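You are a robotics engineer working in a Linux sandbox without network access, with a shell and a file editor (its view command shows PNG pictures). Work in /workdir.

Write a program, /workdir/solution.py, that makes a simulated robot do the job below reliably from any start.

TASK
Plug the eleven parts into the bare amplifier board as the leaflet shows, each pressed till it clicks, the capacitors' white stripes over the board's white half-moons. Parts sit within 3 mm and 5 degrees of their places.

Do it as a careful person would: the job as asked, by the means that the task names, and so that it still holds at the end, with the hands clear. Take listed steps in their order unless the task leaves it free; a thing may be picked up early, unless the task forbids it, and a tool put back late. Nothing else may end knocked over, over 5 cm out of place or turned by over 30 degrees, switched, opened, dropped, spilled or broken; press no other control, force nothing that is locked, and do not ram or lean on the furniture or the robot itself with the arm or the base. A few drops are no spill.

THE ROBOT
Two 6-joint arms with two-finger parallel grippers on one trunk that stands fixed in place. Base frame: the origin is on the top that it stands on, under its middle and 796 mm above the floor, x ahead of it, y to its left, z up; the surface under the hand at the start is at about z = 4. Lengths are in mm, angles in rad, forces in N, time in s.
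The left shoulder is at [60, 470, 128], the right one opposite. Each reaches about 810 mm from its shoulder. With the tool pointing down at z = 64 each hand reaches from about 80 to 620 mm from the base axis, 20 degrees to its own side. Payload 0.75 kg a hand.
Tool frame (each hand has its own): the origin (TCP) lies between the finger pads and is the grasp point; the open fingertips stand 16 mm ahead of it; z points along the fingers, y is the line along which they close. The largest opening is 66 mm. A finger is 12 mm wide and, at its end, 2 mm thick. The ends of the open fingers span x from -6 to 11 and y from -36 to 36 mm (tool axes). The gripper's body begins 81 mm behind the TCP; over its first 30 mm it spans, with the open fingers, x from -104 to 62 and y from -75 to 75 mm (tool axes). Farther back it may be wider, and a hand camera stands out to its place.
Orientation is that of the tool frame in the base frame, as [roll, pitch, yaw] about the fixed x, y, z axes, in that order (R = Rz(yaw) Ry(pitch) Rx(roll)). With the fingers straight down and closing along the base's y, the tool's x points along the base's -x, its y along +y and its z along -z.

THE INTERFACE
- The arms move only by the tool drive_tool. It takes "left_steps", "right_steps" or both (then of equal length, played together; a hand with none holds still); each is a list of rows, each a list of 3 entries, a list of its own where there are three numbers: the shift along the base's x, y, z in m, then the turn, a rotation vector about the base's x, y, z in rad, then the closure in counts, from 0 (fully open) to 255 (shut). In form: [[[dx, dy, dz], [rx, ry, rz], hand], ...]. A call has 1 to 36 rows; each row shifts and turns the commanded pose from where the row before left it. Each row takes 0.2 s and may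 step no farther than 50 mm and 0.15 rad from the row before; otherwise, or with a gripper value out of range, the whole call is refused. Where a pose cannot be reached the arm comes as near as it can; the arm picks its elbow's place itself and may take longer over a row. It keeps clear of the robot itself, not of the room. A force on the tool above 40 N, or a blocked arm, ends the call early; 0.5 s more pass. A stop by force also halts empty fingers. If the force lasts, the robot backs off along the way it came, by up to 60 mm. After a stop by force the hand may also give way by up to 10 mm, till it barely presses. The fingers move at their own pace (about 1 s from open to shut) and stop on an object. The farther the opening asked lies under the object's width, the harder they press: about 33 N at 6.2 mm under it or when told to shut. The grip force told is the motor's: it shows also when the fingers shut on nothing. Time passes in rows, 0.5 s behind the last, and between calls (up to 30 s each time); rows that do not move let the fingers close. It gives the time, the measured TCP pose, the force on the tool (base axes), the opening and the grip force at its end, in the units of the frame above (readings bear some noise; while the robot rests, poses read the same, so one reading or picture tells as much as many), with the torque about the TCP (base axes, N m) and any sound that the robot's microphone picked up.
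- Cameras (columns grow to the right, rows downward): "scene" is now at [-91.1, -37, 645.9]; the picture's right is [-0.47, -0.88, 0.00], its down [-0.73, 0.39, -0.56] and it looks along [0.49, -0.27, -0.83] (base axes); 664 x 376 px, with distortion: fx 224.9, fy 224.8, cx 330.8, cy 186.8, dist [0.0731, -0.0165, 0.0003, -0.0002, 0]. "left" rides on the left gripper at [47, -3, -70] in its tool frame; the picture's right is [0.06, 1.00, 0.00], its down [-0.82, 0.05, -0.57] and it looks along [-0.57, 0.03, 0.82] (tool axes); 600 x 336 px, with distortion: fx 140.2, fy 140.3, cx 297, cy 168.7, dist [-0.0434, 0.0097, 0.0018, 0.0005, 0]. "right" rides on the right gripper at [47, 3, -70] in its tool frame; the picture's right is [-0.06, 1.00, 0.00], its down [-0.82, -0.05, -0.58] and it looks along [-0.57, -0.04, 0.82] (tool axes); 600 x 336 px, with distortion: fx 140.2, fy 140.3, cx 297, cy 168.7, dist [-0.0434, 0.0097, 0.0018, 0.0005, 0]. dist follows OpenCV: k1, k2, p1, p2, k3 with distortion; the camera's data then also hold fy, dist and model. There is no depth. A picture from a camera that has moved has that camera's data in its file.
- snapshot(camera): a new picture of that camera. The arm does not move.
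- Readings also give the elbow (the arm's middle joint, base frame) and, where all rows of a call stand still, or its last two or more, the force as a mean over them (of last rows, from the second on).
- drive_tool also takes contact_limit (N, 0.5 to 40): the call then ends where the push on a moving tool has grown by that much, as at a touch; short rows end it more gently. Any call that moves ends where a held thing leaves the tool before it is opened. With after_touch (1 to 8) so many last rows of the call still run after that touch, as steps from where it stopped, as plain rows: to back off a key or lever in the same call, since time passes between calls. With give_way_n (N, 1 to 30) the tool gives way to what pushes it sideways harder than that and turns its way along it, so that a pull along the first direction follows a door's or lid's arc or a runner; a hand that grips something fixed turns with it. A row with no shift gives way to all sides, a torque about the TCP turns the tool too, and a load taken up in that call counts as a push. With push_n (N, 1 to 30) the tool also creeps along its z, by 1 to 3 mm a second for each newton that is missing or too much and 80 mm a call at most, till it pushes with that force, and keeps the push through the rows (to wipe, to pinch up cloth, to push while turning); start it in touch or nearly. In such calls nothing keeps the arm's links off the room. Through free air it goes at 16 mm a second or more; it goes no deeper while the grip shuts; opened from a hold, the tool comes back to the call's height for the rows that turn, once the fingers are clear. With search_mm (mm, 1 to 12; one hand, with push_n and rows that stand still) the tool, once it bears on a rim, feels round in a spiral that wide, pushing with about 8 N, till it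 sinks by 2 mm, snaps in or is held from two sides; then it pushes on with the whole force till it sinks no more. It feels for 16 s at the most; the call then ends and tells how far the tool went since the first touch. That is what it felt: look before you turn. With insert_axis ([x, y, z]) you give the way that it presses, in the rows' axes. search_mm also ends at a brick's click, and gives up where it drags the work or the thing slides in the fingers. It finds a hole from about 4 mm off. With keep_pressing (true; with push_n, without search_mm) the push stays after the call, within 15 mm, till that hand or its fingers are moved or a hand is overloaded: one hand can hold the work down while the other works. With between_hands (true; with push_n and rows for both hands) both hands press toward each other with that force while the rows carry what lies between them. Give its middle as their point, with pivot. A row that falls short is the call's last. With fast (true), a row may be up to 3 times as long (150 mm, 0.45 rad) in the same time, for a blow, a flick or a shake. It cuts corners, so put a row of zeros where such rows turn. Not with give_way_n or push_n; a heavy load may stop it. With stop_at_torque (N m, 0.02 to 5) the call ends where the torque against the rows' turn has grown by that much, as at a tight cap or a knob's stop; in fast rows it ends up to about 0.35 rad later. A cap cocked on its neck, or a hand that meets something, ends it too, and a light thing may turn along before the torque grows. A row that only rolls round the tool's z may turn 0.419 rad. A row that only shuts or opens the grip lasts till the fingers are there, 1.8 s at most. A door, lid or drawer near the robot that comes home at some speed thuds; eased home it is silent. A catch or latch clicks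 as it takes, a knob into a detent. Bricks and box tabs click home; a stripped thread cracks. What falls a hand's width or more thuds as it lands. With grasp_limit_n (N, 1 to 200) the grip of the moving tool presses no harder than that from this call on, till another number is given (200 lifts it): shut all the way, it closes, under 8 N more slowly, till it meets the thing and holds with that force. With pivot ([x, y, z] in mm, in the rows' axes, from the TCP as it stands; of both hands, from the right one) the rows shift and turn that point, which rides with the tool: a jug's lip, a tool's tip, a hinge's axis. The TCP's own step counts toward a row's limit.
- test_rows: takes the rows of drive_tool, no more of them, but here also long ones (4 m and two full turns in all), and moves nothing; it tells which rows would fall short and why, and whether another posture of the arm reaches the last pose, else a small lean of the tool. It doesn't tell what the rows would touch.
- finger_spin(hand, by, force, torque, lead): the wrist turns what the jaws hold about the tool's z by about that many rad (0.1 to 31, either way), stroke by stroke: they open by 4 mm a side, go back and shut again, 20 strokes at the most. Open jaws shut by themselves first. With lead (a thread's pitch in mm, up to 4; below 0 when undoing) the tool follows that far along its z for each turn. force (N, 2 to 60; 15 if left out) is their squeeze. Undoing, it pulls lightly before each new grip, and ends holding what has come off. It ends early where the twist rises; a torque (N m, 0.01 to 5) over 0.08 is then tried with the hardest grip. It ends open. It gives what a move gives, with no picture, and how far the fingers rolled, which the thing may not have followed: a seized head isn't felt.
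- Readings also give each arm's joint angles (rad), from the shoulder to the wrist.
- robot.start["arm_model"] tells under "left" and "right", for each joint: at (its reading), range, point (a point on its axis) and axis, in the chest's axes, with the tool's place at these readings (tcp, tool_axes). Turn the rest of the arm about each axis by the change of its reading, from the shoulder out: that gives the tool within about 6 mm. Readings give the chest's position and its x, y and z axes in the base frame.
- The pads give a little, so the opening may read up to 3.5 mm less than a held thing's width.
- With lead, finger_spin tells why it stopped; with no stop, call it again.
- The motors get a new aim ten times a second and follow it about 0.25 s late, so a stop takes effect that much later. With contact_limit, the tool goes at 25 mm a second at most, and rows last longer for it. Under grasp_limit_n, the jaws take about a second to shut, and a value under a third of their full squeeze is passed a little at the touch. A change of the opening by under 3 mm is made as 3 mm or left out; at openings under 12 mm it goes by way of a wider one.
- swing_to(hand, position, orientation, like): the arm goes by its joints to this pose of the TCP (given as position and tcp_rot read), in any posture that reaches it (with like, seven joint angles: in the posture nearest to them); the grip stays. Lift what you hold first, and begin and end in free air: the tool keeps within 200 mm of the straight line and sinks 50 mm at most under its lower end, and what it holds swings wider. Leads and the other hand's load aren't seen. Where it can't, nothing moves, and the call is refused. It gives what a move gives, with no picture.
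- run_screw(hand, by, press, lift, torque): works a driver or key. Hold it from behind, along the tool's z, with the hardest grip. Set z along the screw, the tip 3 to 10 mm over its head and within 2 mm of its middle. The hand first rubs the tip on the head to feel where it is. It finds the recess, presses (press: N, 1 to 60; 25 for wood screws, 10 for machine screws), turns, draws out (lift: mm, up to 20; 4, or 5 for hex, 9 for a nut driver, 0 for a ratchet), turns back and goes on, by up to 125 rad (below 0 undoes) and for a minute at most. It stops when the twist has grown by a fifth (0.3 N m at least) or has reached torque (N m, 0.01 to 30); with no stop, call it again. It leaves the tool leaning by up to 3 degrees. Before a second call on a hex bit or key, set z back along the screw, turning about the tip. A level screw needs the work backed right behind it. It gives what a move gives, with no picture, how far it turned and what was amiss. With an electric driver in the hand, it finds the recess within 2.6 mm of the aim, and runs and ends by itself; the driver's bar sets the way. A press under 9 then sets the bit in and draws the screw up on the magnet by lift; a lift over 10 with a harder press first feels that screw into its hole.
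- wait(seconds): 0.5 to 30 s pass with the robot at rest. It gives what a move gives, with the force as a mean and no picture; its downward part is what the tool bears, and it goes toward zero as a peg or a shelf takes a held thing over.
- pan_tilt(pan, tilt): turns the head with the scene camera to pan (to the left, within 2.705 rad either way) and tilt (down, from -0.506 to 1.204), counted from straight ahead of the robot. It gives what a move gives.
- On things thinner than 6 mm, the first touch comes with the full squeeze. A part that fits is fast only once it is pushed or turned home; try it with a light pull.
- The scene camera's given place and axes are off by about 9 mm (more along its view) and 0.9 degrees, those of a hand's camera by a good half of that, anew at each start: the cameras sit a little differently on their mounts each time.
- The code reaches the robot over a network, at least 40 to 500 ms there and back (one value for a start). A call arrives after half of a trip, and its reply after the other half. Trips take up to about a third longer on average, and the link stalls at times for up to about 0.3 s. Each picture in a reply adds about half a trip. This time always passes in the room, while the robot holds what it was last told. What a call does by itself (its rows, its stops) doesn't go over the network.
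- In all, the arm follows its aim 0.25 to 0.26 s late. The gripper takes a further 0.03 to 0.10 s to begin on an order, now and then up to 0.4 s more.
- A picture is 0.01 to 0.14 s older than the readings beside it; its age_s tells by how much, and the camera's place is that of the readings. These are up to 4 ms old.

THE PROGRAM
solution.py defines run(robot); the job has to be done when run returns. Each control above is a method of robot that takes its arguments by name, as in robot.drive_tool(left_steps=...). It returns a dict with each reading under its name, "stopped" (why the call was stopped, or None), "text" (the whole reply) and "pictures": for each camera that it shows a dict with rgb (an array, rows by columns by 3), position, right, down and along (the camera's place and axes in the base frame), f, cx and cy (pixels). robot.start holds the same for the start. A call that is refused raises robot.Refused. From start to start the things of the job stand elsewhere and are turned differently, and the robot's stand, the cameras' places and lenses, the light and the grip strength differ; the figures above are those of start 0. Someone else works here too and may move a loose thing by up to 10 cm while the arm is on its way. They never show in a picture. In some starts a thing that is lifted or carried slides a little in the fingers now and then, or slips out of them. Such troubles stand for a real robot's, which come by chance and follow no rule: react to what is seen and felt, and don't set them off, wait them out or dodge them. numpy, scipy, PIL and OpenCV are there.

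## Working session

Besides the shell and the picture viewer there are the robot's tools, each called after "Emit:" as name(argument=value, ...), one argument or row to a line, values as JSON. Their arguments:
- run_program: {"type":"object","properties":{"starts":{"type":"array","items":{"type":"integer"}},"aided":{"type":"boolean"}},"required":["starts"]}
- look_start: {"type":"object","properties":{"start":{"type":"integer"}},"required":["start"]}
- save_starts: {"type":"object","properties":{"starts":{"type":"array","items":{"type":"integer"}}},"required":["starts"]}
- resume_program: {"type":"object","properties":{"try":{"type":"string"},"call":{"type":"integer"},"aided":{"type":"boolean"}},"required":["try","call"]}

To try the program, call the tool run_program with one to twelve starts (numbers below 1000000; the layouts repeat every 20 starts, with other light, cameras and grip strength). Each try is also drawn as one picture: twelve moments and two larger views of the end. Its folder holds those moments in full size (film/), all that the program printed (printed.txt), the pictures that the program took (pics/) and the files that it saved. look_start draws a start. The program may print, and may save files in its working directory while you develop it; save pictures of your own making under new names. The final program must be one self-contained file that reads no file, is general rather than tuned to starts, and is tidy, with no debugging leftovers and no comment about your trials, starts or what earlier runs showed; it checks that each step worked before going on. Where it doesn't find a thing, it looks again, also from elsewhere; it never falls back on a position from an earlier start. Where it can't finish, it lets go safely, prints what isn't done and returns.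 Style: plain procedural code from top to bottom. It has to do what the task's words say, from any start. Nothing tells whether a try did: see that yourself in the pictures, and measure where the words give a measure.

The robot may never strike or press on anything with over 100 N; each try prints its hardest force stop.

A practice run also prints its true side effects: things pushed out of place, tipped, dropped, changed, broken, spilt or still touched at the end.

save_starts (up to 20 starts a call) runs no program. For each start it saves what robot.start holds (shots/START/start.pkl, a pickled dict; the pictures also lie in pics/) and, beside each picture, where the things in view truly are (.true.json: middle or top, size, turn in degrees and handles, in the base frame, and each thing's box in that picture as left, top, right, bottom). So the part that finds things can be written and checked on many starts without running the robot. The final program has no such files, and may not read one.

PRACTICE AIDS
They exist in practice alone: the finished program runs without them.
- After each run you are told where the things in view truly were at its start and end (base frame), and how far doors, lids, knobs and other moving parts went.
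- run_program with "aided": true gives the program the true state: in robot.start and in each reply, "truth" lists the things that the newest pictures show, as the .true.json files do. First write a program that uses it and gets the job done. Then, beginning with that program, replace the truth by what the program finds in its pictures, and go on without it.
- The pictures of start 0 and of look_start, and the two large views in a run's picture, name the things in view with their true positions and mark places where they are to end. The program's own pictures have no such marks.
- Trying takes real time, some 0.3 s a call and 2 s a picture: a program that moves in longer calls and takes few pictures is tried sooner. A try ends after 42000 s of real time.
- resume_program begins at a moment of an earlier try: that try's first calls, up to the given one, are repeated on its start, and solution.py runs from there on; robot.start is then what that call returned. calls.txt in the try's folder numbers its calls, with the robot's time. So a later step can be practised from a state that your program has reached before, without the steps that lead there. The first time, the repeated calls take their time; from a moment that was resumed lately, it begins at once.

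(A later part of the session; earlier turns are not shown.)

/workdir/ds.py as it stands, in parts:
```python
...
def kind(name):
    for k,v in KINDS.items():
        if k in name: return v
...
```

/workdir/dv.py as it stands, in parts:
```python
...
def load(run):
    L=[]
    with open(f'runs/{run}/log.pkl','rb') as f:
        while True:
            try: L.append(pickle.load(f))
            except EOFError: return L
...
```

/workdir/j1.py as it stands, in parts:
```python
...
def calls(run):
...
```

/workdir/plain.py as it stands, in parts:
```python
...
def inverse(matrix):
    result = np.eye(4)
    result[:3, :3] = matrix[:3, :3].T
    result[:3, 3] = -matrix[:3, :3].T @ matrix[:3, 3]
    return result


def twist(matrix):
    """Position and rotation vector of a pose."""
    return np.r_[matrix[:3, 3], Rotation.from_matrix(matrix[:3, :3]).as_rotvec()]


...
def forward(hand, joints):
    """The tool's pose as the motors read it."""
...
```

```bash
cd /workdir; python - <<'E'
import pickle,numpy as np
np.set_printoptions(precision=2,suppress=True,linewidth=200)
for r in ('010_start12','010_start22'):
    o=pickle.load(open(f'runs/{r}/out.pkl','rb'))
    for name in dict.fromkeys(a[0] for a in o):
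        e=np.array([a[2] for a in o if a[0]==name]); x=np.array([a[4] for a in o if a[0]==name])
        print(r,name.ljust(8),e.mean(0),e.std(0),x.std(0))
E
cat ds.py; python - <<'E'
import json,glob
f=sorted(glob.glob('/workdir/shots/22/pics/*scene*.true.json'))[0]; d=json.load(open(f)); print(type(d)); 
for t in (d if isinstance(d,list) else d['things'])[:30]: print(str(t)[:210])
E
```

```text
010_start12 fast     [  2.43  -4.29 -15.97   3.     4.03   4.14] [1.41 1.74 3.06 2.32 3.73 2.87] [0.21 0.38 0.37]
010_start12 slow     [  4.23  -1.99 -19.34   2.79   4.03   3.75] [0.88 1.22 2.53 0.87 2.49 2.19] [0.34 0.4  0.33]
010_start12 swing    [  3.4   -1.36 -19.86   3.34   5.42   3.14] [2.09 1.04 1.88 2.17 2.27 2.83] [0.4  0.51 0.38]
010_start12 degauss  [  1.54 -17.56  -9.78   0.58  -0.37   2.41] [0.99 2.46 2.64 1.26 2.15 2.32] [0.44 0.75 0.62]
010_start12 centre   [  2.78   0.26 -19.8    3.45   3.22   4.82] [1.58 1.04 1.77 2.   2.86 1.87] [0.45 0.36 0.44]
010_start12 taper    [  2.91  -0.11 -19.82   3.72   3.58   1.25] [1.14 1.39 3.   1.69 2.51 2.37] [0.45 0.28 0.4 ]
010_start22 fast     [  0.88  -3.29 -17.08   3.73   4.99   2.68] [2.84 3.22 6.34 2.13 5.01 3.41] [0.93 0.96 0.83]
010_start22 slow     [  3.48  -1.19 -19.38   2.7    5.03   4.64] [1.82 2.51 4.9  2.31 3.55 2.71] [0.59 0.7  0.4 ]
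010_start22 swing    [  1.83  -0.16 -20.72   3.85   5.74   4.73] [2.21 3.   6.85 1.34 5.41 2.46] [1.3  0.55 1.2 ]
010_start22 degauss  [  0.76 -15.71 -11.9    0.52   0.3    1.51] [2.34 3.3  4.3  1.52 2.97 3.04] [0.82 0.99 0.98]
010_start22 centre   [  1.83  -2.09 -17.12   2.79   2.8    5.13] [1.87 3.63 5.6  1.9  3.33 2.9 ] [0.88 0.62 0.62]
010_start22 taper    [  1.25  -0.42 -19.46   3.37   3.97   1.62] [1.79 2.49 4.53 1.91 3.2  2.38] [0.88 0.66 0.56]
import pickle, sys, numpy as np, cv2
import plain as S
from dv import save, sheet
np.set_printoptions(precision=2,suppress=True,linewidth=200)
def restore(n, run='008'):
    A,W,views,truth=pickle.load(open(f'runs/{run}_start{n}/state.pkl','rb'))
    for h in S.HANDS: S.ARM[h].clear(); S.ARM[h].update(A[h])
    S.WORLD.clear(); S.WORLD.update(W); S.WORLD['bench']=W['board']
    for h in S.HANDS: S.ARM[h]['tint']=np.ones(3,np.float32)
    for v in views: S.place_view(v)
    for h in S.HANDS: S.ARM[h]['tint']=S.tint([v for v in views if v['hand']==h and v['tag']=='cal'])
    for v in views: S.place_view(v)
    return views,truth
KINDS={'transformer':'transformer','film':'film capacitor','blue striped':'blue capacitor','tall':'tall capacitor','cooling':'cooler','choke':'choke','relay':'relay','terminal':'terminal'}
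def kind(name):
    for k,v in KINDS.items():
        if k in name: return v
def true_parts(truth):
    tb=[t for t in truth if 'bare' in t['name']][0]
    T=S.shift(tb['centre'][0],tb['centre'][1],25)@S.turn('z',tb['yaw']+90)
    M=S.WORLD['board']@S.inverse(T)
    return [dict(t,tilt=t.get('tilt',0),kind=kind(t['name']),c=S.apply(M,t['centre']),dyaw=S.heading(M)) for t in truth if kind(t['name'])],M
def rect(v,c,half=26,n=240):
    C=v['camera'][:3,3]; z=c-C; z/=np.linalg.norm(z); x=np.cross(z,[0,0,1.]); 
    x/=np.linalg.norm(x); y=np.cross(z,x)
    g=np.linspace(-half,half,n); P=c+g[None,:,None]*x+g[:,None,None]*y
    uv=S.project(v,P).astype(np.float32)
    return cv2.remap(v['rgb'],uv[...,0],uv[...,1],cv2.INTER_CUBIC)
def near(views,c,k=6):
    ok=[]
    for v in views:
        u=S.project(v,c)
        if 15<u[0]<585 and 12<u[1]<320 and v['free'][int(u[1]),int(u[0])] and S.apply(S.inverse(v['camera']),c)[2]>0: ok.append(v)
    return sorted(ok,key=lambda v:np.linalg.norm(v['camera'][:3,3]-c))[:k]Traceback (most recent call last):
  File "<stdin>", line 2, in <module>
IndexError: list index out of range
```

```bash
cd /workdir; grep -n -A9 "> put .* table" runs/009_start22/trace.txt | grep -v "measure_grip" | cut -c1-170 | head -70; grep -n "tall @" runs/009_start22/trace.txt | grep "pick\|inspect =" | cut -c1-170 | head -30
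```

```text
254:373  761.8   > put right tableT[176.9  12.7   7.3]/90/90
257-380  774.9    - bear right [ 3.4  0.  12. ] 0 =  moved [ 0.1  0.2 -0. ] F [0.1, 1.8, 4.2]
258-381  775.9    - bear right [ 3.4  0.  12. ] 0 =  moved [-0.   0.1 -0. ] F [-0.3, -1.6, 0.8]
259-382  777.0    - set_opening right 26.60 =  op 26.4
260-384  778.8    - refit choke@T[179.6  13.7   7. ]/90/88 [view] = True [0.7 0.3 0.4] [ 0.   0.5 -0.8] g4.21 m0.16 n592
261-384  778.8   < put = True 
262-384  778.8   > inspect choke@T[179.6  13.7   7. ]/90/88?
263-395  817.0   < inspect = [4] choke@T[180.7  15.    7.7]/90/89? merit 1.61
--
303:444  935.5   > put left tableT[180.4  99.5   7.3]/90/44
306-451  950.5    - bear left [ 3.4  0.  12. ] 0 =  moved [ 0.5 -0.7  0.2] F [-0.2, -1.4, -0.9]
307-452  951.6    - bear left [ 3.4  0.  12. ] 0 =  moved [-0.  -0.2  0.2] F [-0.1, -0.9, 0.2]
308-453  952.6    - set_opening left 26.60 =  op 26.4
309-455  954.8    - refit choke@T[180.1 101.5   8.5]/90/43 [view] = True [ 0.2  1.5 -0.9] [ 0.9  0.1 -1.2] g4.35 m0.33 n701
310-455  954.8   < put = True 
311-455  954.8   > inspect choke@T[180.1 101.5   8.5]/90/43?
312-466  993.7   < inspect = [4] choke@T[193.   89.3   7.5]/90/-135? merit 1.43
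--
374:557 1216.8   > put right tableT[179.7   6.    7.2]/90/135
377-564 1226.3    - bear right [ 3.4  0.  12. ] 0 =  moved [ 0.9 -0.2  0.4] F [1.1, 0.4, 0.0]
378-565 1227.3    - bear right [ 3.4  0.  12. ] 0 =  moved [ 0.8 -0.2  0. ] F [-0.2, -0.1, 0.0]
379-566 1228.4    - set_opening right 26.60 =  op 26.4
380-568 1230.2    - refit choke@T[181.5   5.3   7.1]/90/134 [view] = True [-1.5  1.2  0.1] [-0.3 -0.2 -0.3] g3.62 m0.31 n607
381-568 1230.2   < put = True 
382-568 1230.2   > inspect choke@T[181.5   5.3   7.1]/90/134?
383-580 1272.5   < inspect = [4] choke@T[182.1   6.3   7.9]/90/134? merit 1.63
--
490:736 1581.3   > put right tableT[175.4  12.7   6.4]/90/90
493-743 1592.6    - bear right [ 3.4  0.  12. ] 0 =  moved [0.1 1.3 0.1] F [1.2, 4.0, 3.3]
494-744 1593.6    - bear right [ 3.4  0.  12. ] 0 =  moved [0.5 1.9 0.2] F [0.3, 2.6, 3.4]
495-745 1594.6    - set_opening right 18.70 =  op 18.6
496-747 1596.0    - refit blue @T[178.7  12.2   3.7]/89/90 [view] = True [ 1.4 -0.2 -0.2] [ 0.  -0.1  0.5] g2.83 m0.37 n473
497-747 1596.0   < put = True 
498-747 1596.0   > inspect blue @T[178.7  12.2   3.7]/89/90?
499-755 1623.4   < inspect = [view view view] blue @T[180.4  13.7   6.1]/88/83 merit 1.20
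--
562:828 1760.5   > put right tableT[175.4  12.7   6.4]/90/90
565-835 1771.7    - bear right [ 3.4  0.  12. ] 0 =  moved [ 0.   0.1 -0.1] F [-0.4, 1.9, 0.2]
566-836 1772.7    - bear right [ 3.4  0.  12. ] 0 =  moved [0. 0. 0.] F [-0.2, 3.4, -0.1]
567-837 1774.0    - set_opening right 23.50 =  op 23.6
568-839 1775.4    - refit blue @T[176.7  14.7   4.8]/89/89 [view] = True [ 0.5  2.3 -0. ] [ 0.5 -0.1 -0.7] g2.96 m0.30 n490
569-839 1775.4   < put = True 
570-839 1775.4   > inspect blue @T[176.7  14.7   4.8]/89/89?
571-850 1814.5   < inspect = [4] blue @None merit -0.52
--
948:1392 2984.3   > put left tableT[201.9  12.7   8.6]/90/-90
949-1393 2987.5       !! left None stopped in row 9 (left hand): the held thing left the tool; the commanded pose is now the measured one 
950-1393 2987.5       travel failed left T[184.8  19.1  54.6]/151/173
951-1393 2987.5   < put = False 
952-1393 2987.5   > look_round -20
953-1396 2996.1     - track_board view 110 = True [-0.2 -0.2  0. ] [0.  0.  0.1]
954-1396 2996.1    - locate_board right = True 
955-1423 3042.1     - refit blue @T[ 316.4 -248.7   15.3]/0/179 [13] 0.60 = False [0. 0. 0.] [0. 0. 0.] g-1.40 m2.38 n885
956-1423 3042.1    - take_stock [13] = None 
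957-           blue @T[ 327.7 -234.4   15.2]/0/178 1.15
--
1000:1485 3250.8   > put left tableT[187.1 108.2   8.2]/90/0
1003-1492 3261.9    - bear left [ 3.4  0.  12. ] 0 =  moved [-0.1  0.4 -0.1] F [0.8, 0.4, -0.9]
1004-1493 3262.9    - bear left [ 3.4  0.  12. ] 0 =  moved [-0.  -0.   0.1] F [0.6, -0.2, -1.1]
1005-1494 3264.0    - set_opening left 26.30 =  op 26.4
1006-1496 3265.8    - refit tall @T[187.3 114.5   6.1]/91/-8 [view] = True [-0.3  3.8  0.1] [ 0.2  0.  -1.4] g2.56 m0.17 n837
1007-1496 3265.8   < put = True 
1008-1496 3265.8   > inspect tall @T[187.3 114.5   6.1]/91/-8?
1009-1505 3297.9   < inspect = [4] tall @T[186.2 114.8   7. ]/90/-3 merit 0.99
739:1074 2250.0   < inspect = [view view] tall @T[192.3 181.2   8.4]/91/-39 merit 1.44
742:1074 2250.0   > pick tall @T[ 379.  -258.7   15.1]/0/177 right T[-2.4  2.4 31. ]/180/-45 18.00
773:1120 2341.4   < inspect = [4] tall @None merit -0.08
775:1120 2341.4   > pick tall @T[192.3 181.2   8.4]/91/-39 right T[-11.7   4.6  25.1]/135/-21 18.00
818:1156 2394.8   > pick tall @T[ 320.8 -348.8   15.9]/0/0 right T[ 0.   3.4 36. ]/180/-90 18.00
849:1203 2473.3   < inspect = [4] tall @None merit 0.28
860:1240 2580.3   < inspect = [4] tall @T[447.9 186.3   8.6]/91/-90? merit 0.76
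872:1279 2694.4   < inspect = [4] tall @None merit 0.54
874:1279 2694.4   > pick tall @T[376.  -82.4  34.4]/88/64 right T[-11.3  -5.2  13.2]/90/99 37.00
880:1293 2742.7   < inspect = [4] tall @None merit 0.75
892:1322 2799.1   > pick tall @T[ 212.3 -233.     8.4]/89/7 right T[-7.5  1.9 34.9]/134/165 18.00
938:1379 2953.0   < inspect = [4] tall @None merit -0.63
940:1379 2953.0   > pick tall @T[414.8 186.3   8.9]/80/79 left T[-4.6 11.5 17.6]/75/111 18.00
964:1428 3083.6   < inspect = [view view] tall @T[392.7 150.4  23.9]/91/-64 merit 1.01
967:1428 3083.6   > pick tall @T[392.7 150.4  23.9]/91/-64 right T[ 0.1 12.6 30.1]/135/-90 18.00
972:1444 3136.3   < inspect = [4] tall @T[392.3 150.3  24.5]/85/-63 merit 1.07
975:1444 3136.3   > pick tall @T[392.3 150.3  24.5]/85/-63 right T[ 1.2 10.8 30.1]/135/-96 18.00
981:1457 3174.9   < inspect = [view view] tall @T[392.5 150.   28.5]/99/-106 merit 1.05
984:1457 3174.9   > pick tall @T[ 325.5 -298.3   24.6]/91/55 right T[  3.5 -12.1  25.1]/135/105 18.00
990:1473 3221.1   < inspect = [4] tall @None merit 0.66
992:1473 3221.1   > pick tall @T[392.5 150.   28.5]/99/-106 left T[11.8  2.1 22.4]/89/-170 18.00
1009:1505 3297.9   < inspect = [4] tall @T[186.2 114.8   7. ]/90/-3 merit 0.99
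1011:1505 3297.9   > pick tall @T[186.2 114.8   7. ]/90/-3 left T[ 7.6  1.8 29.9]/134/13 18.00
1047:1542 3377.8   < inspect = [4] tall @T[328.1  77.7  21.1]/87/-50 merit 0.98
1049:1542 3377.8   > pick tall @T[328.1  77.7  21.1]/87/-50 right T[-12.3   2.9  25.1]/135/-13 18.00
1085:1582 3458.1   < inspect = [4] tall @T[ 387.5 -313.6   27.3]/97/-63? merit 0.88
1087:1582 3458.1   > pick tall @T[ 387.5 -313.6   27.3]/97/-63? right T[-7.8  0.6 29.9]/134/175 18.00
1096:1598 3495.8   < inspect = [view view] tall @T[ 386.6 -318.5   27.4]/93/-125 merit 1.09
1098:1598 3495.8   > pick tall @T[ 386.6 -318.5   27.4]/93/-125 right T[-0.5  6.1 29.9]/134/94 18.00
1106:1618 3532.8   < inspect = [view view] tall @T[ 381.5 -315.5   29. ]/100/-132 merit 1.32
```

```bash
cd /workdir; ls shots | tr '\n' ' '; ls shots/2 shots/2/*/ | head -20; python - <<'E'
import json,glob,numpy as np
from ds import kind
for n in range(20):
    T={}
    for f in glob.glob(f'/workdir/shots/{n}/**/*.true.json',recursive=True):
        d=json.load(open(f))
        for t in (d if isinstance(d,list) else d['things']): T[t['name']]=t
    if n==2:
        for t in list(T.values())[:4]: print(str(t)[:260])
    b=[t for k,t in T.items() if 'bare' in k][0]; s=''; ys=[]
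    for k,t in T.items():
        if kind(k):
            if t.get('tilt',0)>10: s+=' | %s (%d,%d,%d) t%d y%d'%(kind(k)[:5],t['centre'][0]-b['centre'][0],t['centre'][1]-b['centre'][1],t['centre'][2],t['tilt'],t['yaw'])
            else: ys.append('%s%.0f'%(kind(k)[:2],t['yaw']))
    print(n,s); 
    if n<4: print('     ',ys,[(k[:12],t['yaw']) for k,t in T.items() if 'pink' in k or 'white' in k or 'bare' in k])
E
```

```text
0 1 10 11 12 13 14 15 16 17 18 19 2 3 4 5 6 7 8 9 shots/2:
pics
start.pkl

shots/2/pics/:
000_left.json
000_left.png
000_left.true.json
000_right.json
000_right.png
000_right.true.json
000_scene.json
000_scene.png
000_scene.true.json
0  | film  (-95,173,13) t180 y-25 | blue  (70,154,11) t90 y116
      ['tr-90', 'ta-90', 'co-90', 'ch-90', 're-90', 'te-90'] [('bare amplifi', -90.0), ('pink slotted', -90.0)]
1  | blue  (-62,116,11) t90 y90
      ['tr-90', 'ta-90', 'co-93', 'ch-93', 'fi-90', 're-93', 'te-93'] [('bare amplifi', -90.0), ('pink slotted', -90.0)]
{'name': 'bare amplifier board in its holder', 'centre': [357.0, -105.0, 16.0], 'size': [192.0, 122.0, 23.0], 'yaw': -90.0, 'tilt': 0, 'foot_top_z': [4.0, 27.0], 'box': [181, 105, 272, 157]}
{'name': 'yellow transformer', 'centre': [387.0, 145.0, 25.0], 'size': [30.0, 24.0, 30.0], 'yaw': -90.0, 'tilt': 0, 'foot_top_z': [10.0, 40.0], 'box': [326, 143, 341, 156]}
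{'name': 'tall black striped capacitor', 'centre': [282.0, 85.0, 12.0], 'size': [18.0, 18.0, 37.0], 'yaw': -125.0, 'tilt': 99, 'foot_top_z': [0.0, 24.0], 'box': [302, 92, 318, 109]}
{'name': 'upright cooling block', 'centre': [387.0, -355.0, 27.0], 'size': [17.0, 22.0, 34.0], 'yaw': -90.0, 'tilt': 0, 'foot_top_z': [10.0, 44.0], 'box': [123, 141, 145, 154]}
2  | tall  (-75,190,12) t99 y-125
      ['tr-90', 'co-90', 'ch-90', 'fi-90', 'bl90', 're-90', 'te-90'] [('bare amplifi', -90.0), ('pink slotted', -90.0)]
3  | film  (-88,237,13) t180 y-99 | blue  (-118,197,7) t90 y82
      ['tr-90', 'ta-90', 'co-91', 'ch-91', 're-91', 'te-91'] [('bare amplifi', -90.0), ('pink slotted', -90.0), ('white slotte', -91.0)]
4  | trans (-83,132,12) t90 y-105 | film  (-25,110,10) t90 y-103 | blue  (28,116,10) t90 y-101
5  | tall  (-112,158,9) t90 y0 | blue  (31,116,10) t90 y-97
6  | film  (-78,172,8) t90 y179
7  | film  (70,142,12) t69 y-90 | blue  (-114,184,7) t90 y108
8  | film  (-74,260,9) t105 y-92 | blue  (-118,223,7) t90 y147
9  | blue  (6,115,11) t90 y-7
10  | film  (-76,194,9) t100 y-113 | blue  (63,117,11) t90 y-3
11  | tall  (-132,167,9) t90 y164 | blue  (70,172,11) t90 y-80
12 
13  | film  (-89,220,6) t90 y87 | blue  (-80,172,8) t77 y128
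14  | blue  (33,117,11) t90 y3
15  | tall  (57,115,13) t90 y-110
16  | film  (-86,144,13) t180 y-102 | blue  (-2,117,11) t90 y4
17  | tall  (-129,192,9) t90 y-173
18  | tall  (-122,148,9) t90 y0 | blue  (-108,217,7) t90 y-16
19  | blue  (1,110,11) t90 y-10
```

```bash
cd /workdir; cat > j2.py <<'E'
import pickle,numpy as np,plain as S
np.set_printoptions(precision=1,suppress=True,linewidth=200)
for r in ('009_start12','009_start22'):
    C=pickle.load(open(f'c_{r}.pkl','rb'))
    for h in S.HANDS:
        c=[x for x in C if x['h']==h]; rows=[]
        for a,b in zip(c,c[1:]):
            if b['stopped'] or not b['known'] or b['n']!='drive_tool' or b['opt'] or b['T'][2,3]<75 or len(b['aims'])<3: continue
            A=np.r_[[a['aim']],b['aims']]
            if not np.isfinite(A).all(): continue
            # direction valid if the aim has come monotonically from >45 mrad away
            d=np.zeros(6)
            for j in range(6):
                v=A[::-1,j]-A[-1,j]; k=np.flatnonzero(abs(v)>0.045)
                if len(k) and (v[:k[0]]*np.sign(v[k[0]])>-1e-4).all(): d[j]=-np.sign(v[k[0]])
            rows.append((b['aim']-b['q'],d,b['q']))
        E,D,Q=map(np.array,zip(*rows)); E=E*1000
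        up=np.sin(Q[:,1]+0.196); fo=np.sin(Q[:,1]+Q[:,2]); p=Q[:,1]+Q[:,2]
        wr=np.sin(p)*np.cos(Q[:,3])*np.cos(Q[:,4])+np.cos(p)*np.sin(Q[:,4]); fr=-np.sin(p)*np.sin(Q[:,3])*np.sin(Q[:,4])
        T=np.array([S.forward(h,q) for q in Q]); w=Q[:,0]; rad=T[:,0,2]*np.cos(w)+T[:,1,2]*np.sin(w)
        G={0:[],1:[up,fo,rad],2:[fo,rad],3:[fr],4:[wr],5:[]}
        print(r,h,len(E))
        for j in range(6):
            m=D[:,j]!=0; X=np.array([D[:,j],np.ones(len(E))]+G[j]).T[m]; co=np.linalg.lstsq(X,E[m,j],rcond=None)[0]
            X0=X[:,:2]; c0=np.linalg.lstsq(X0,E[m,j],rcond=None)[0]
            print('  j',j,m.sum(),co,'res %.1f'%(E[m,j]-X@co).std(),'| const',c0,'%.1f'%(E[m,j]-X0@c0).std())
E
python j2.py
```

```text
009_start12 left 99
  j 0 80 [ -9.8 -20.1] res 79.7 | const [ -9.8 -20.1] 79.7
  j 1 85 [   3.7 -450.7   11.8  448.    36.5] res 44.6 | const [  5.4 -12.7] 46.9
  j 2 91 [  -17.5  1077.2 -1091.8  -150.9] res 90.6 | const [-14.6  14.4] 99.7
  j 3 68 [13.1 -5.2 49.4] res 32.4 | const [ 3.3 -6.2] 33.5
  j 4 90 [ -2.7 -21.6  43.1] res 70.7 | const [ -5.5 -17.2] 71.1
  j 5 88 [ 0.9 50. ] res 262.8 | const [ 0.9 50. ] 262.8
009_start12 right 99
  j 0 76 [ 3.6 -9.7] res 11.4 | const [ 3.6 -9.7] 11.4
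  j 1 87 [  10.7  104.1  -23.3 -121.3   -2.6] res 11.9 | const [  6.6 -14.6] 15.9
  j 2 88 [  5.6 -75.7 103.5 -14.6] res 26.1 | const [ 1.6 19.5] 27.3
  j 3 74 [ 8.5  2.  23.2] res 32.2 | const [4.6 3.2] 32.5
  j 4 90 [  1.3 -23.6  33.9] res 21.4 | const [ -1.9 -24. ] 22.2
  j 5 90 [ 2.8 -6. ] res 32.9 | const [ 2.8 -6. ] 32.9
009_start22 left 153
  j 0 133 [ 2.1 -2.7] res 9.6 | const [ 2.1 -2.7] 9.6
  j 1 143 [  13.4  103.1  -11.4 -122.8  -10.4] res 10.8 | const [ 10.8 -18.9] 11.8
  j 2 142 [  5.2 -24.   55.3  -2.4] res 30.9 | const [ 4.9 28.5] 31.0
  j 3 118 [  7.5   3.4 -30.2] res 22.2 | const [12.5  5.1] 22.9
  j 4 140 [  4.3 -33.5 -13.3] res 31.5 | const [  5.  -33.7] 31.6
  j 5 146 [ 7.2 -9. ] res 27.1 | const [ 7.2 -9. ] 27.1
009_start22 right 219
  j 0 149 [ 2.6 -1.2] res 8.2 | const [ 2.6 -1.2] 8.2
  j 1 189 [ 12.1  30.  -25.4 -41.1   6.3] res 9.8 | const [  7.  -13.1] 13.1
  j 2 194 [  6.  -63.   81.4 -30.4] res 23.1 | const [ 2.2 10.3] 24.8
  j 3 157 [ 3.1  1.1 -4.8] res 11.3 | const [3.9 1. ] 11.3
  j 4 206 [  3.8 -12.5  14.2] res 20.6 | const [  3.1 -12.4] 20.8
  j 5 191 [ 3.6 -1.9] res 14.4 | const [ 3.6 -1.9] 14.4
```

```bash
cd /workdir; python - <<'E'
import pickle,numpy as np,plain as S
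np.set_printoptions(precision=0,suppress=True,linewidth=200)
C=pickle.load(open('c_009_start12.pkl','rb'))
for b in C:
    if b['h']=='right' and b['i']<160 and (len(b['aims'])>2 or b['n']!='drive_tool' or b['opt']):
        A=S.forward('right',b['aim']); d=S.twist(A@S.inverse(b['T']))[3:]*1000
        print(b['i'],b['n'][:5],len(b['aims']),((b['aim']-b['q'])*1000),(A[:3,3]-b['T'][:3,3]),d,b['T'][:3,3],'STOP' if b['stopped'] else '',list(b['opt'])[:1])
E
```

```text
2 swing 1 [  0. -12.   1.  -3.   5.  -2.] [-2. -2.  2.] [ 2. -7.  2.] [ 212. -348.  228.]  ['hand']
5 drive 12 [  0.   0. -20.   9.   4.   3.] [2. 5. 5.] [17. -3. -4.] [ 189. -132.  132.]  []
10 drive 9 [  2.  -8. -11.  -6.  -6.   6.] [2. 3. 8.] [ 18. -19.  -3.] [365. -90. 164.]  []
12 drive 12 [ -3. -29.   2.   6.  -6.  -9.] [ 1. -0. 13.] [ 23. -26.   0.] [ 368. -155.  112.]  []
14 drive 15 [  4.  -2. -20.  -2.   6.   5.] [1. 3. 7.] [ 10. -13.  -1.] [ 395. -134.  178.]  []
16 drive 10 [ 4. -5. -4. -4.  0.  5.] [0. 1. 3.] [  3. -10.  -1.] [ 377. -130.  110.]  []
18 drive 15 [  2. -32.  -0.  -5.  -2.  -1.] [ 0.  1. 15.] [ 29. -17.   7.] [343. -80. 114.]  []
20 drive 15 [ -1.  -5. -18.   2.   4.   1.] [2. 3. 8.] [ 16. -11.  -2.] [380. -80.  96.]  []
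22 drive 16 [ -4. -29.  -1.   8.  -4.  -7.] [ 2.  1. 14.] [ 27. -24.  -3.] [ 353. -112.   98.]  []
24 drive 10 [  0. -25.   0.   4.  -4.  -1.] [ 0.  1. 11.] [ 26. -15.  -1.] [ 311. -128.  114.]  []
26 drive 22 [  1. -23.   0.  -1.  -3.   2.] [0. 1. 8.] [ 23. -13.  -1.] [ 258. -164.  100.]  []
28 drive 10 [ -2. -14.  -3.  -1.   5.   5.] [ 1. -0.  4.] [  6. -10.  -6.] [ 264. -331.  100.]  []
30 drive 8 [  0.  -3. -13.  -4.  -5.  -1.] [3. 4. 5.] [ 15. -14.   5.] [ 311. -250.  109.]  []
32 drive 13 [ -4.   1. -18.   6.   5.  -0.] [5. 2. 5.] [  9. -10.  -6.] [ 374. -362.   97.]  []
34 drive 26 [  1. -22.   4.   5.  -7.  -6.] [0. 1. 7.] [ 13. -23.   3.] [ 349. -288.   96.]  []
36 drive 19 [  5. -12. -16.  -2.   5.   8.] [0. 1. 7.] [ 13. -19.  -4.] [ 211. -358.  231.]  []
81 drive 33 [ -2.  -4. -11.   5.  -0.  -4.] [4. 2. 3.] [ 12. -13.  -2.] [ 313. -336.   70.]  []
83 drive 36 [  5. -14.  -4.  -5.  -0.   7.] [1. 2. 6.] [ 12. -17.   2.] [ 350. -340.   94.]  []
84 drive 7 [ 7. -2. -0. -1.  3.  4.] [-1.  2.  1.] [ 1. -2.  3.] [ 348. -329.   74.]  []
86 drive 36 [-3. -1.  1. 10. -1. -2.] [1. 0. 1.] [ 7. -0. -8.] [ 320. -313.   70.]  []
89 drive 36 [  3.  -3. -16.  -3.   6.   8.] [3. 3. 5.] [  4. -14.  -4.] [ 330. -326.   83.]  []
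90 drive 6 [ 2.  1. -3. -2.  2. -2.] [1. 1. 1.] [-1. -1.  5.] [ 334. -325.   61.]  []
93 drive 21 [-3. -4.  6.  0. -8. -3.] [ 0. -1. -0.] [ 3. -5. -1.] [ 332. -332.   68.]  []
95 drive 3 [-3. -7.  6. -3. -7. -3.] [ 0. -1.  1.] [ 2. -8.  2.] [ 333. -333.   52.]  []
98 drive 6 [-2. -1. -0.  0. -0. -0.] [ 0. -0.  0.] [ 1. -1. -1.] [ 332. -333.   35.]  []
100 drive 4 [  0. -25. -12.  -2.   2.   5.] [ 5.  3. 11.] [ 15. -32.  -4.] [ 332. -334.   54.]  []
102 drive 13 [ -0.  -6. -11.  -2.  -0.   4.] [3. 3. 6.] [ 13. -13.  -4.] [ 322. -128.   68.]  []
104 drive 5 [  3. -28.   3.  -3.  -5.   4.] [ 0.  2. 11.] [ 23. -19.   1.] [ 328. -125.   62.]  []
106 drive 5 [-4. -5. -1.  6.  0. -5.] [1. 0. 2.] [ 7.  1. -1.] [ 326. -126.   54.]  []
107 drive 5 [-1.  8. -4. -2.  3.  3.] [ 1. -0. -2.] [-6.  2. -3.] [ 325. -127.   48.]  []
109 drive 10 [ -3.  -7.  -6.   8.  23. -25.] [-1. -2.  4.] [-6. 12. 16.] [ 325. -126.   43.]  ['push_n']
110 drive 5 [ -2.  15.  18.   8.   5. -14.] [ -6.  -7. -12.] [-28.  28.   8.] [ 326. -126.   42.]  []
111 drive 6 [ -3. -16.  -9.   5.   3.  -9.] [ 3.  3. 10.] [21. -9.  3.] [ 326. -126.   42.]  []
114 drive 6 [-23. -42. -24.   5.  25. -25.] [10. -2. 25.] [ 33. -19.  -2.] [ 319. -120.   61.]  []
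115 swing 1 [-0. -5.  2. -2. -3. -0.] [1. 0. 2.] [ 4. -5.  1.] [ 318. -120.   60.]  ['hand']
117 drive 14 [-15.  -7.  -1.   7.   6. -14.] [-1. -2.  2.] [ 7.  3. -1.] [ 209. -359.  237.]  []
130 drive 23 [  0. -10. -10.   2.  -3.  -3.] [1. 3. 9.] [21. -9.  4.] [331.  39.  60.]  []
132 drive 4 [  3. -46.  13.   1. -10.   7.] [-1.  3. 23.] [ 38. -18.  -3.] [327.  40.  44.]  []
135 drive 9 [  4. -10.   1.  -0.  -6.   7.] [-1.  3.  6.] [14. -7. -3.] [328.  40.  34.]  []
138 drive 5 [  1. -38. -21.   1.   3.   5.] [ 2.  6. 28.] [ 51. -24.  -4.] [324.  40.  49.]  []
140 drive 22 [ -4.  -2. -18.   2.  -1.  -2.] [5. 4. 6.] [ 17. -13.  -4.] [ 324. -168.   79.]  []
142 drive 4 [  2.  -0. -18.  -1.   2.   2.] [3. 5. 5.] [ 12. -11.   0.] [ 325. -168.   62.]  []
144 drive 5 [-5. -3. -3.  6.  1. -8.] [1. 0. 2.] [7. 1. 0.] [ 323. -170.   54.]  []
147 drive 4 [-2.  3. -3. -3.  2. -3.] [ 1. -0. -1.] [-3. -1.  3.] [ 324. -170.   47.]  []
149 drive 4 [-2. 20. 14.  2.  4.  0.] [ -5.  -6. -11.] [-28.  26.  -3.] [ 324. -170.   47.]  []
150 drive 3 [-2. 29. 21.  2.  4. -1.] [ -7.  -9. -17.] [-40.  36.  -2.] [ 324. -170.   47.]  []
151 drive 3 [-2. 37. 28.  2.  5. -1.] [ -9. -11. -22.] [-52.  47.  -2.] [ 324. -170.   47.]  []
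154 drive 3 [ -2. -13.  -8.   1.   0.  -0.] [3. 3. 7.] [ 17. -13.  -2.] [ 324. -170.   48.]  []
157 drive 6 [ -3. -21.  -6.  -0.  -1.   2.] [ 3.  1. 10.] [ 21. -18.  -5.] [ 326. -167.   80.]  []
```

```bash
cd /workdir; cat > j2.py <<'E'
import pickle,numpy as np,plain as S,j1,sys,os
np.set_printoptions(precision=1,suppress=True,linewidth=200)
for r in sys.argv[1:]:
    C=pickle.load(open(f'c_{r}.pkl','rb')) if os.path.exists(f'c_{r}.pkl') else j1.calls(r)
    for h in S.HANDS:
        c=[x for x in C if x['h']==h]; rows=[]; clean=True
        for a,b in zip(c,c[1:]):
            if b['n']=='swing_to': clean=True
            if b['opt'] and b['n']=='drive_tool' or b['stopped']: clean=False
            if not clean or b['n']!='drive_tool' or b['T'][2,3]<58 or len(b['aims'])<3: continue
            A=np.r_[[a['aim']],b['aims']]
            if not np.isfinite(A).all(): continue
            d=np.zeros(6)
            for j in range(6):
                v=A[::-1,j]-A[-1,j]; k=np.flatnonzero(abs(v)>(0.045 if j in(1,2) else 0.02))
                if len(k) and (v[:k[0]]*np.sign(v[k[0]])>-1e-4).all(): d[j]=-np.sign(v[k[0]])
            if abs(b['aim']-b['q']).max()<0.08: rows.append((b['aim']-b['q'],d,b['q']))
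        if len(rows)<15: continue
        E,D,Q=map(np.array,zip(*rows)); E=E*1000
        up=np.sin(Q[:,1]+0.196); fo=np.sin(Q[:,1]+Q[:,2]); p=Q[:,1]+Q[:,2]
        wr=np.sin(p)*np.cos(Q[:,3])*np.cos(Q[:,4])+np.cos(p)*np.sin(Q[:,4]); fr=-np.sin(p)*np.sin(Q[:,3])*np.sin(Q[:,4])
        T=np.array([S.forward(h,q) for q in Q]); w=Q[:,0]; rad=T[:,0,2]*np.cos(w)+T[:,1,2]*np.sin(w)
        g2=fo+0.35*rad; g1=(1.4*up+g2)/2; one=np.ones(len(E))
        G={0:[one],1:[g1,g1*D[:,1]],2:[g2,g2*D[:,2]],3:[fr],4:[wr],5:[one]}
        s=r[4:]+' '+h[0]+' %d'%len(E)
        for j in range(6):
            m=D[:,j]!=0; X=np.array([D[:,j]]+G[j]).T[m]; W=np.ones(m.sum())
            for _ in range(6): co=np.linalg.lstsq(X*W[:,None],E[m,j]*W,rcond=None)[0]; res=E[m,j]-X@co; W=1/np.sqrt(1+(res/4)**2)
            s+=' |%s %.1f'%(co,1.48*np.median(abs(res)))
        print(s)
E
python j2.py 009_start12 009_start22 008_start22 008_start24 008_start28 008_start31 008_start40 008_start43 2>&1 | tail -20
```

```text
start12 l 87 |[1.5 0.3] 1.8 |[  4.4 -22.3  10.7] 2.7 |[ 1.7 -5.5  4.5] 4.2 |[ 3.2 -6.2] 2.7 |[ 2.4 -2.3] 4.6 |[2.7 0.2] 3.5
start12 r 28 |[ 2.6 -0.6] 2.0 |[  1.8 -20.6  13.7] 2.8 |[ 3.6 -9.   4.8] 3.6 |[ 2.3 -9.7] 3.0 |[ 3.7 -7.4] 2.4 |[3.7 0.4] 3.1
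start22 l 69 |[ 1.6 -1. ] 2.4 |[  4.8 -21.1  10. ] 3.5 |[10.4 -6.7 -2.7] 5.8 |[  1.8 -11.8] 2.8 |[ 2.7 -5.4] 4.8 |[ 3.9 -1.6] 4.4
start22 r 127 |[1.2 2.2] 6.2 |[  1.4 -23.1  13.7] 5.1 |[ 9.6 -6.8 -3.8] 6.4 |[ 2.2 -6.8] 5.1 |[ 2.4 -1.6] 6.4 |[2.5 0.1] 9.0
start22 l 20 |[ 2.3 -0.4] 2.9 |[  7.7 -21.4   6.4] 2.1 |[ 27.5  -3.8 -19.9] 3.0 |[  3.4 -11.7] 3.9 |[  1.3 -12.4] 3.9 |[5.8 4. ] 4.6
start22 r 36 |[1.7 0.9] 2.9 |[  3.2 -19.6  11. ] 2.1 |[ 5.8 -9.4  3. ] 3.6 |[ 2.6 -4.4] 3.5 |[ 3.7 -2.1] 3.8 |[ 5.1 -0.9] 3.5
start24 l 22 |[ 1.8 -0.3] 0.9 |[  6.3 -19.    6.2] 2.9 |[ 25.9 -11.9 -17.7] 4.2 |[  0.1 -11.9] 2.6 |[2.1 3.8] 6.8 |[ 1.7 -4.4] 4.8
start24 r 35 |[2.2 1.4] 1.4 |[ -2.1 -25.2  19. ] 3.1 |[11.3 -3.3 -4. ] 3.6 |[ 2.2 -5.6] 2.3 |[  3.7 -10.3] 3.9 |[4.2 1.7] 2.7
start28 l 17 |[1.5 0.4] 1.4 |[  4.2 -17.4  10.4] 2.4 |[ 16.3 -11.5  -8.6] 5.1 |[ 2.3 -3.7] 3.2 |[ 4.9 -3.3] 3.7 |[ 1.6 -1.4] 1.5
start28 r 35 |[ 1.9 -0.6] 2.9 |[  3.8 -20.7   9.4] 2.2 |[-0.5 -9.1  8.1] 3.6 |[ 3.8 -4.9] 3.3 |[ 2.  -8.6] 4.2 |[2.5 0.8] 4.9
start31 l 19 |[ 2.  -1.1] 2.5 |[ -5.6 -19.7  20.3] 3.0 |[ -7.7 -12.3  15.8] 3.5 |[-1.  -4.8] 3.7 |[ 4.8 20.1] 6.2 |[-1.  -7.2] 5.5
start31 r 35 |[ 1.6 -0.1] 2.3 |[  3.2 -21.6  11.9] 3.0 |[ 5.4 -8.   3.3] 3.3 |[  1.9 -13.9] 2.6 |[3.8 7.2] 3.4 |[2.7 0.1] 3.4
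start40 l 20 |[ 1.7 -2.5] 2.0 |[ -5.2 -18.7  21.7] 5.6 |[  0.7 -10.8   8.8] 7.9 |[ 3.9 -3.2] 4.1 |[ 5.5 -9.4] 4.7 |[ 3.8 -0. ] 3.5
start40 r 35 |[ 1.8 -0.9] 2.8 |[  4.5 -23.1  10.4] 2.7 |[ 2.8 -7.4  6.3] 3.4 |[ 3.2 -5.4] 2.7 |[ 2.5 -5. ] 3.1 |[4.1 0.5] 4.8
start43 l 18 |[2.5 0.1] 1.1 |[  1.1 -21.6  13.7] 2.4 |[ 5.6 -3.2  1.5] 2.9 |[ 1.9 -7.5] 2.7 |[ 4.2 -1.9] 6.6 |[ 2.8 -4.2] 3.3
start43 r 36 |[ 2.6 -2.3] 2.9 |[  3.9 -23.9   9.3] 2.4 |[ 16.8  -6.1 -11. ] 2.4 |[ 1.8 -6.6] 2.3 |[ 0.7 -8.4] 3.3 |[ 3.  -0.2] 5.9
```

```bash
cd /workdir; cat g1.py
```

```text
from st import *
ims=[]
for run,ns in (('009_start12',(101,105,143,334,633)),('009_start22',(283,684,972,1087,1053))):
    newrun(); ST=states(run); P=pics(run); G=[s for s in ST if s[0]=='measure_grip']
    for n in ns:
        k=int(np.argmin([abs(s[1]-n) for s in G])); k0=k
        while G[k0-1][1]>G[k0][1]-4 and k0>0: k0-=1
        enter(G[k0]); h=[h for h in S.HANDS if S.ARM[h]['held']][0]; first=S.ARM[h]['held']['in hand']
        enter(G[k]); v=view(P,G[k][1]); f=S.ARM[h]['held']['shape']
        close=dict(v,camera=S.ARM[h]['eye'],free=np.ones_like(v['free']))
        pc=S.patch(close,S.apply(first,f['middle']),np.linalg.norm(f['size'])/2+6)
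        ims.append(cv2.resize(model(pc,f,first)[1],(300,300),interpolation=cv2.INTER_AREA))
save('a',sheet(ims,5))
```

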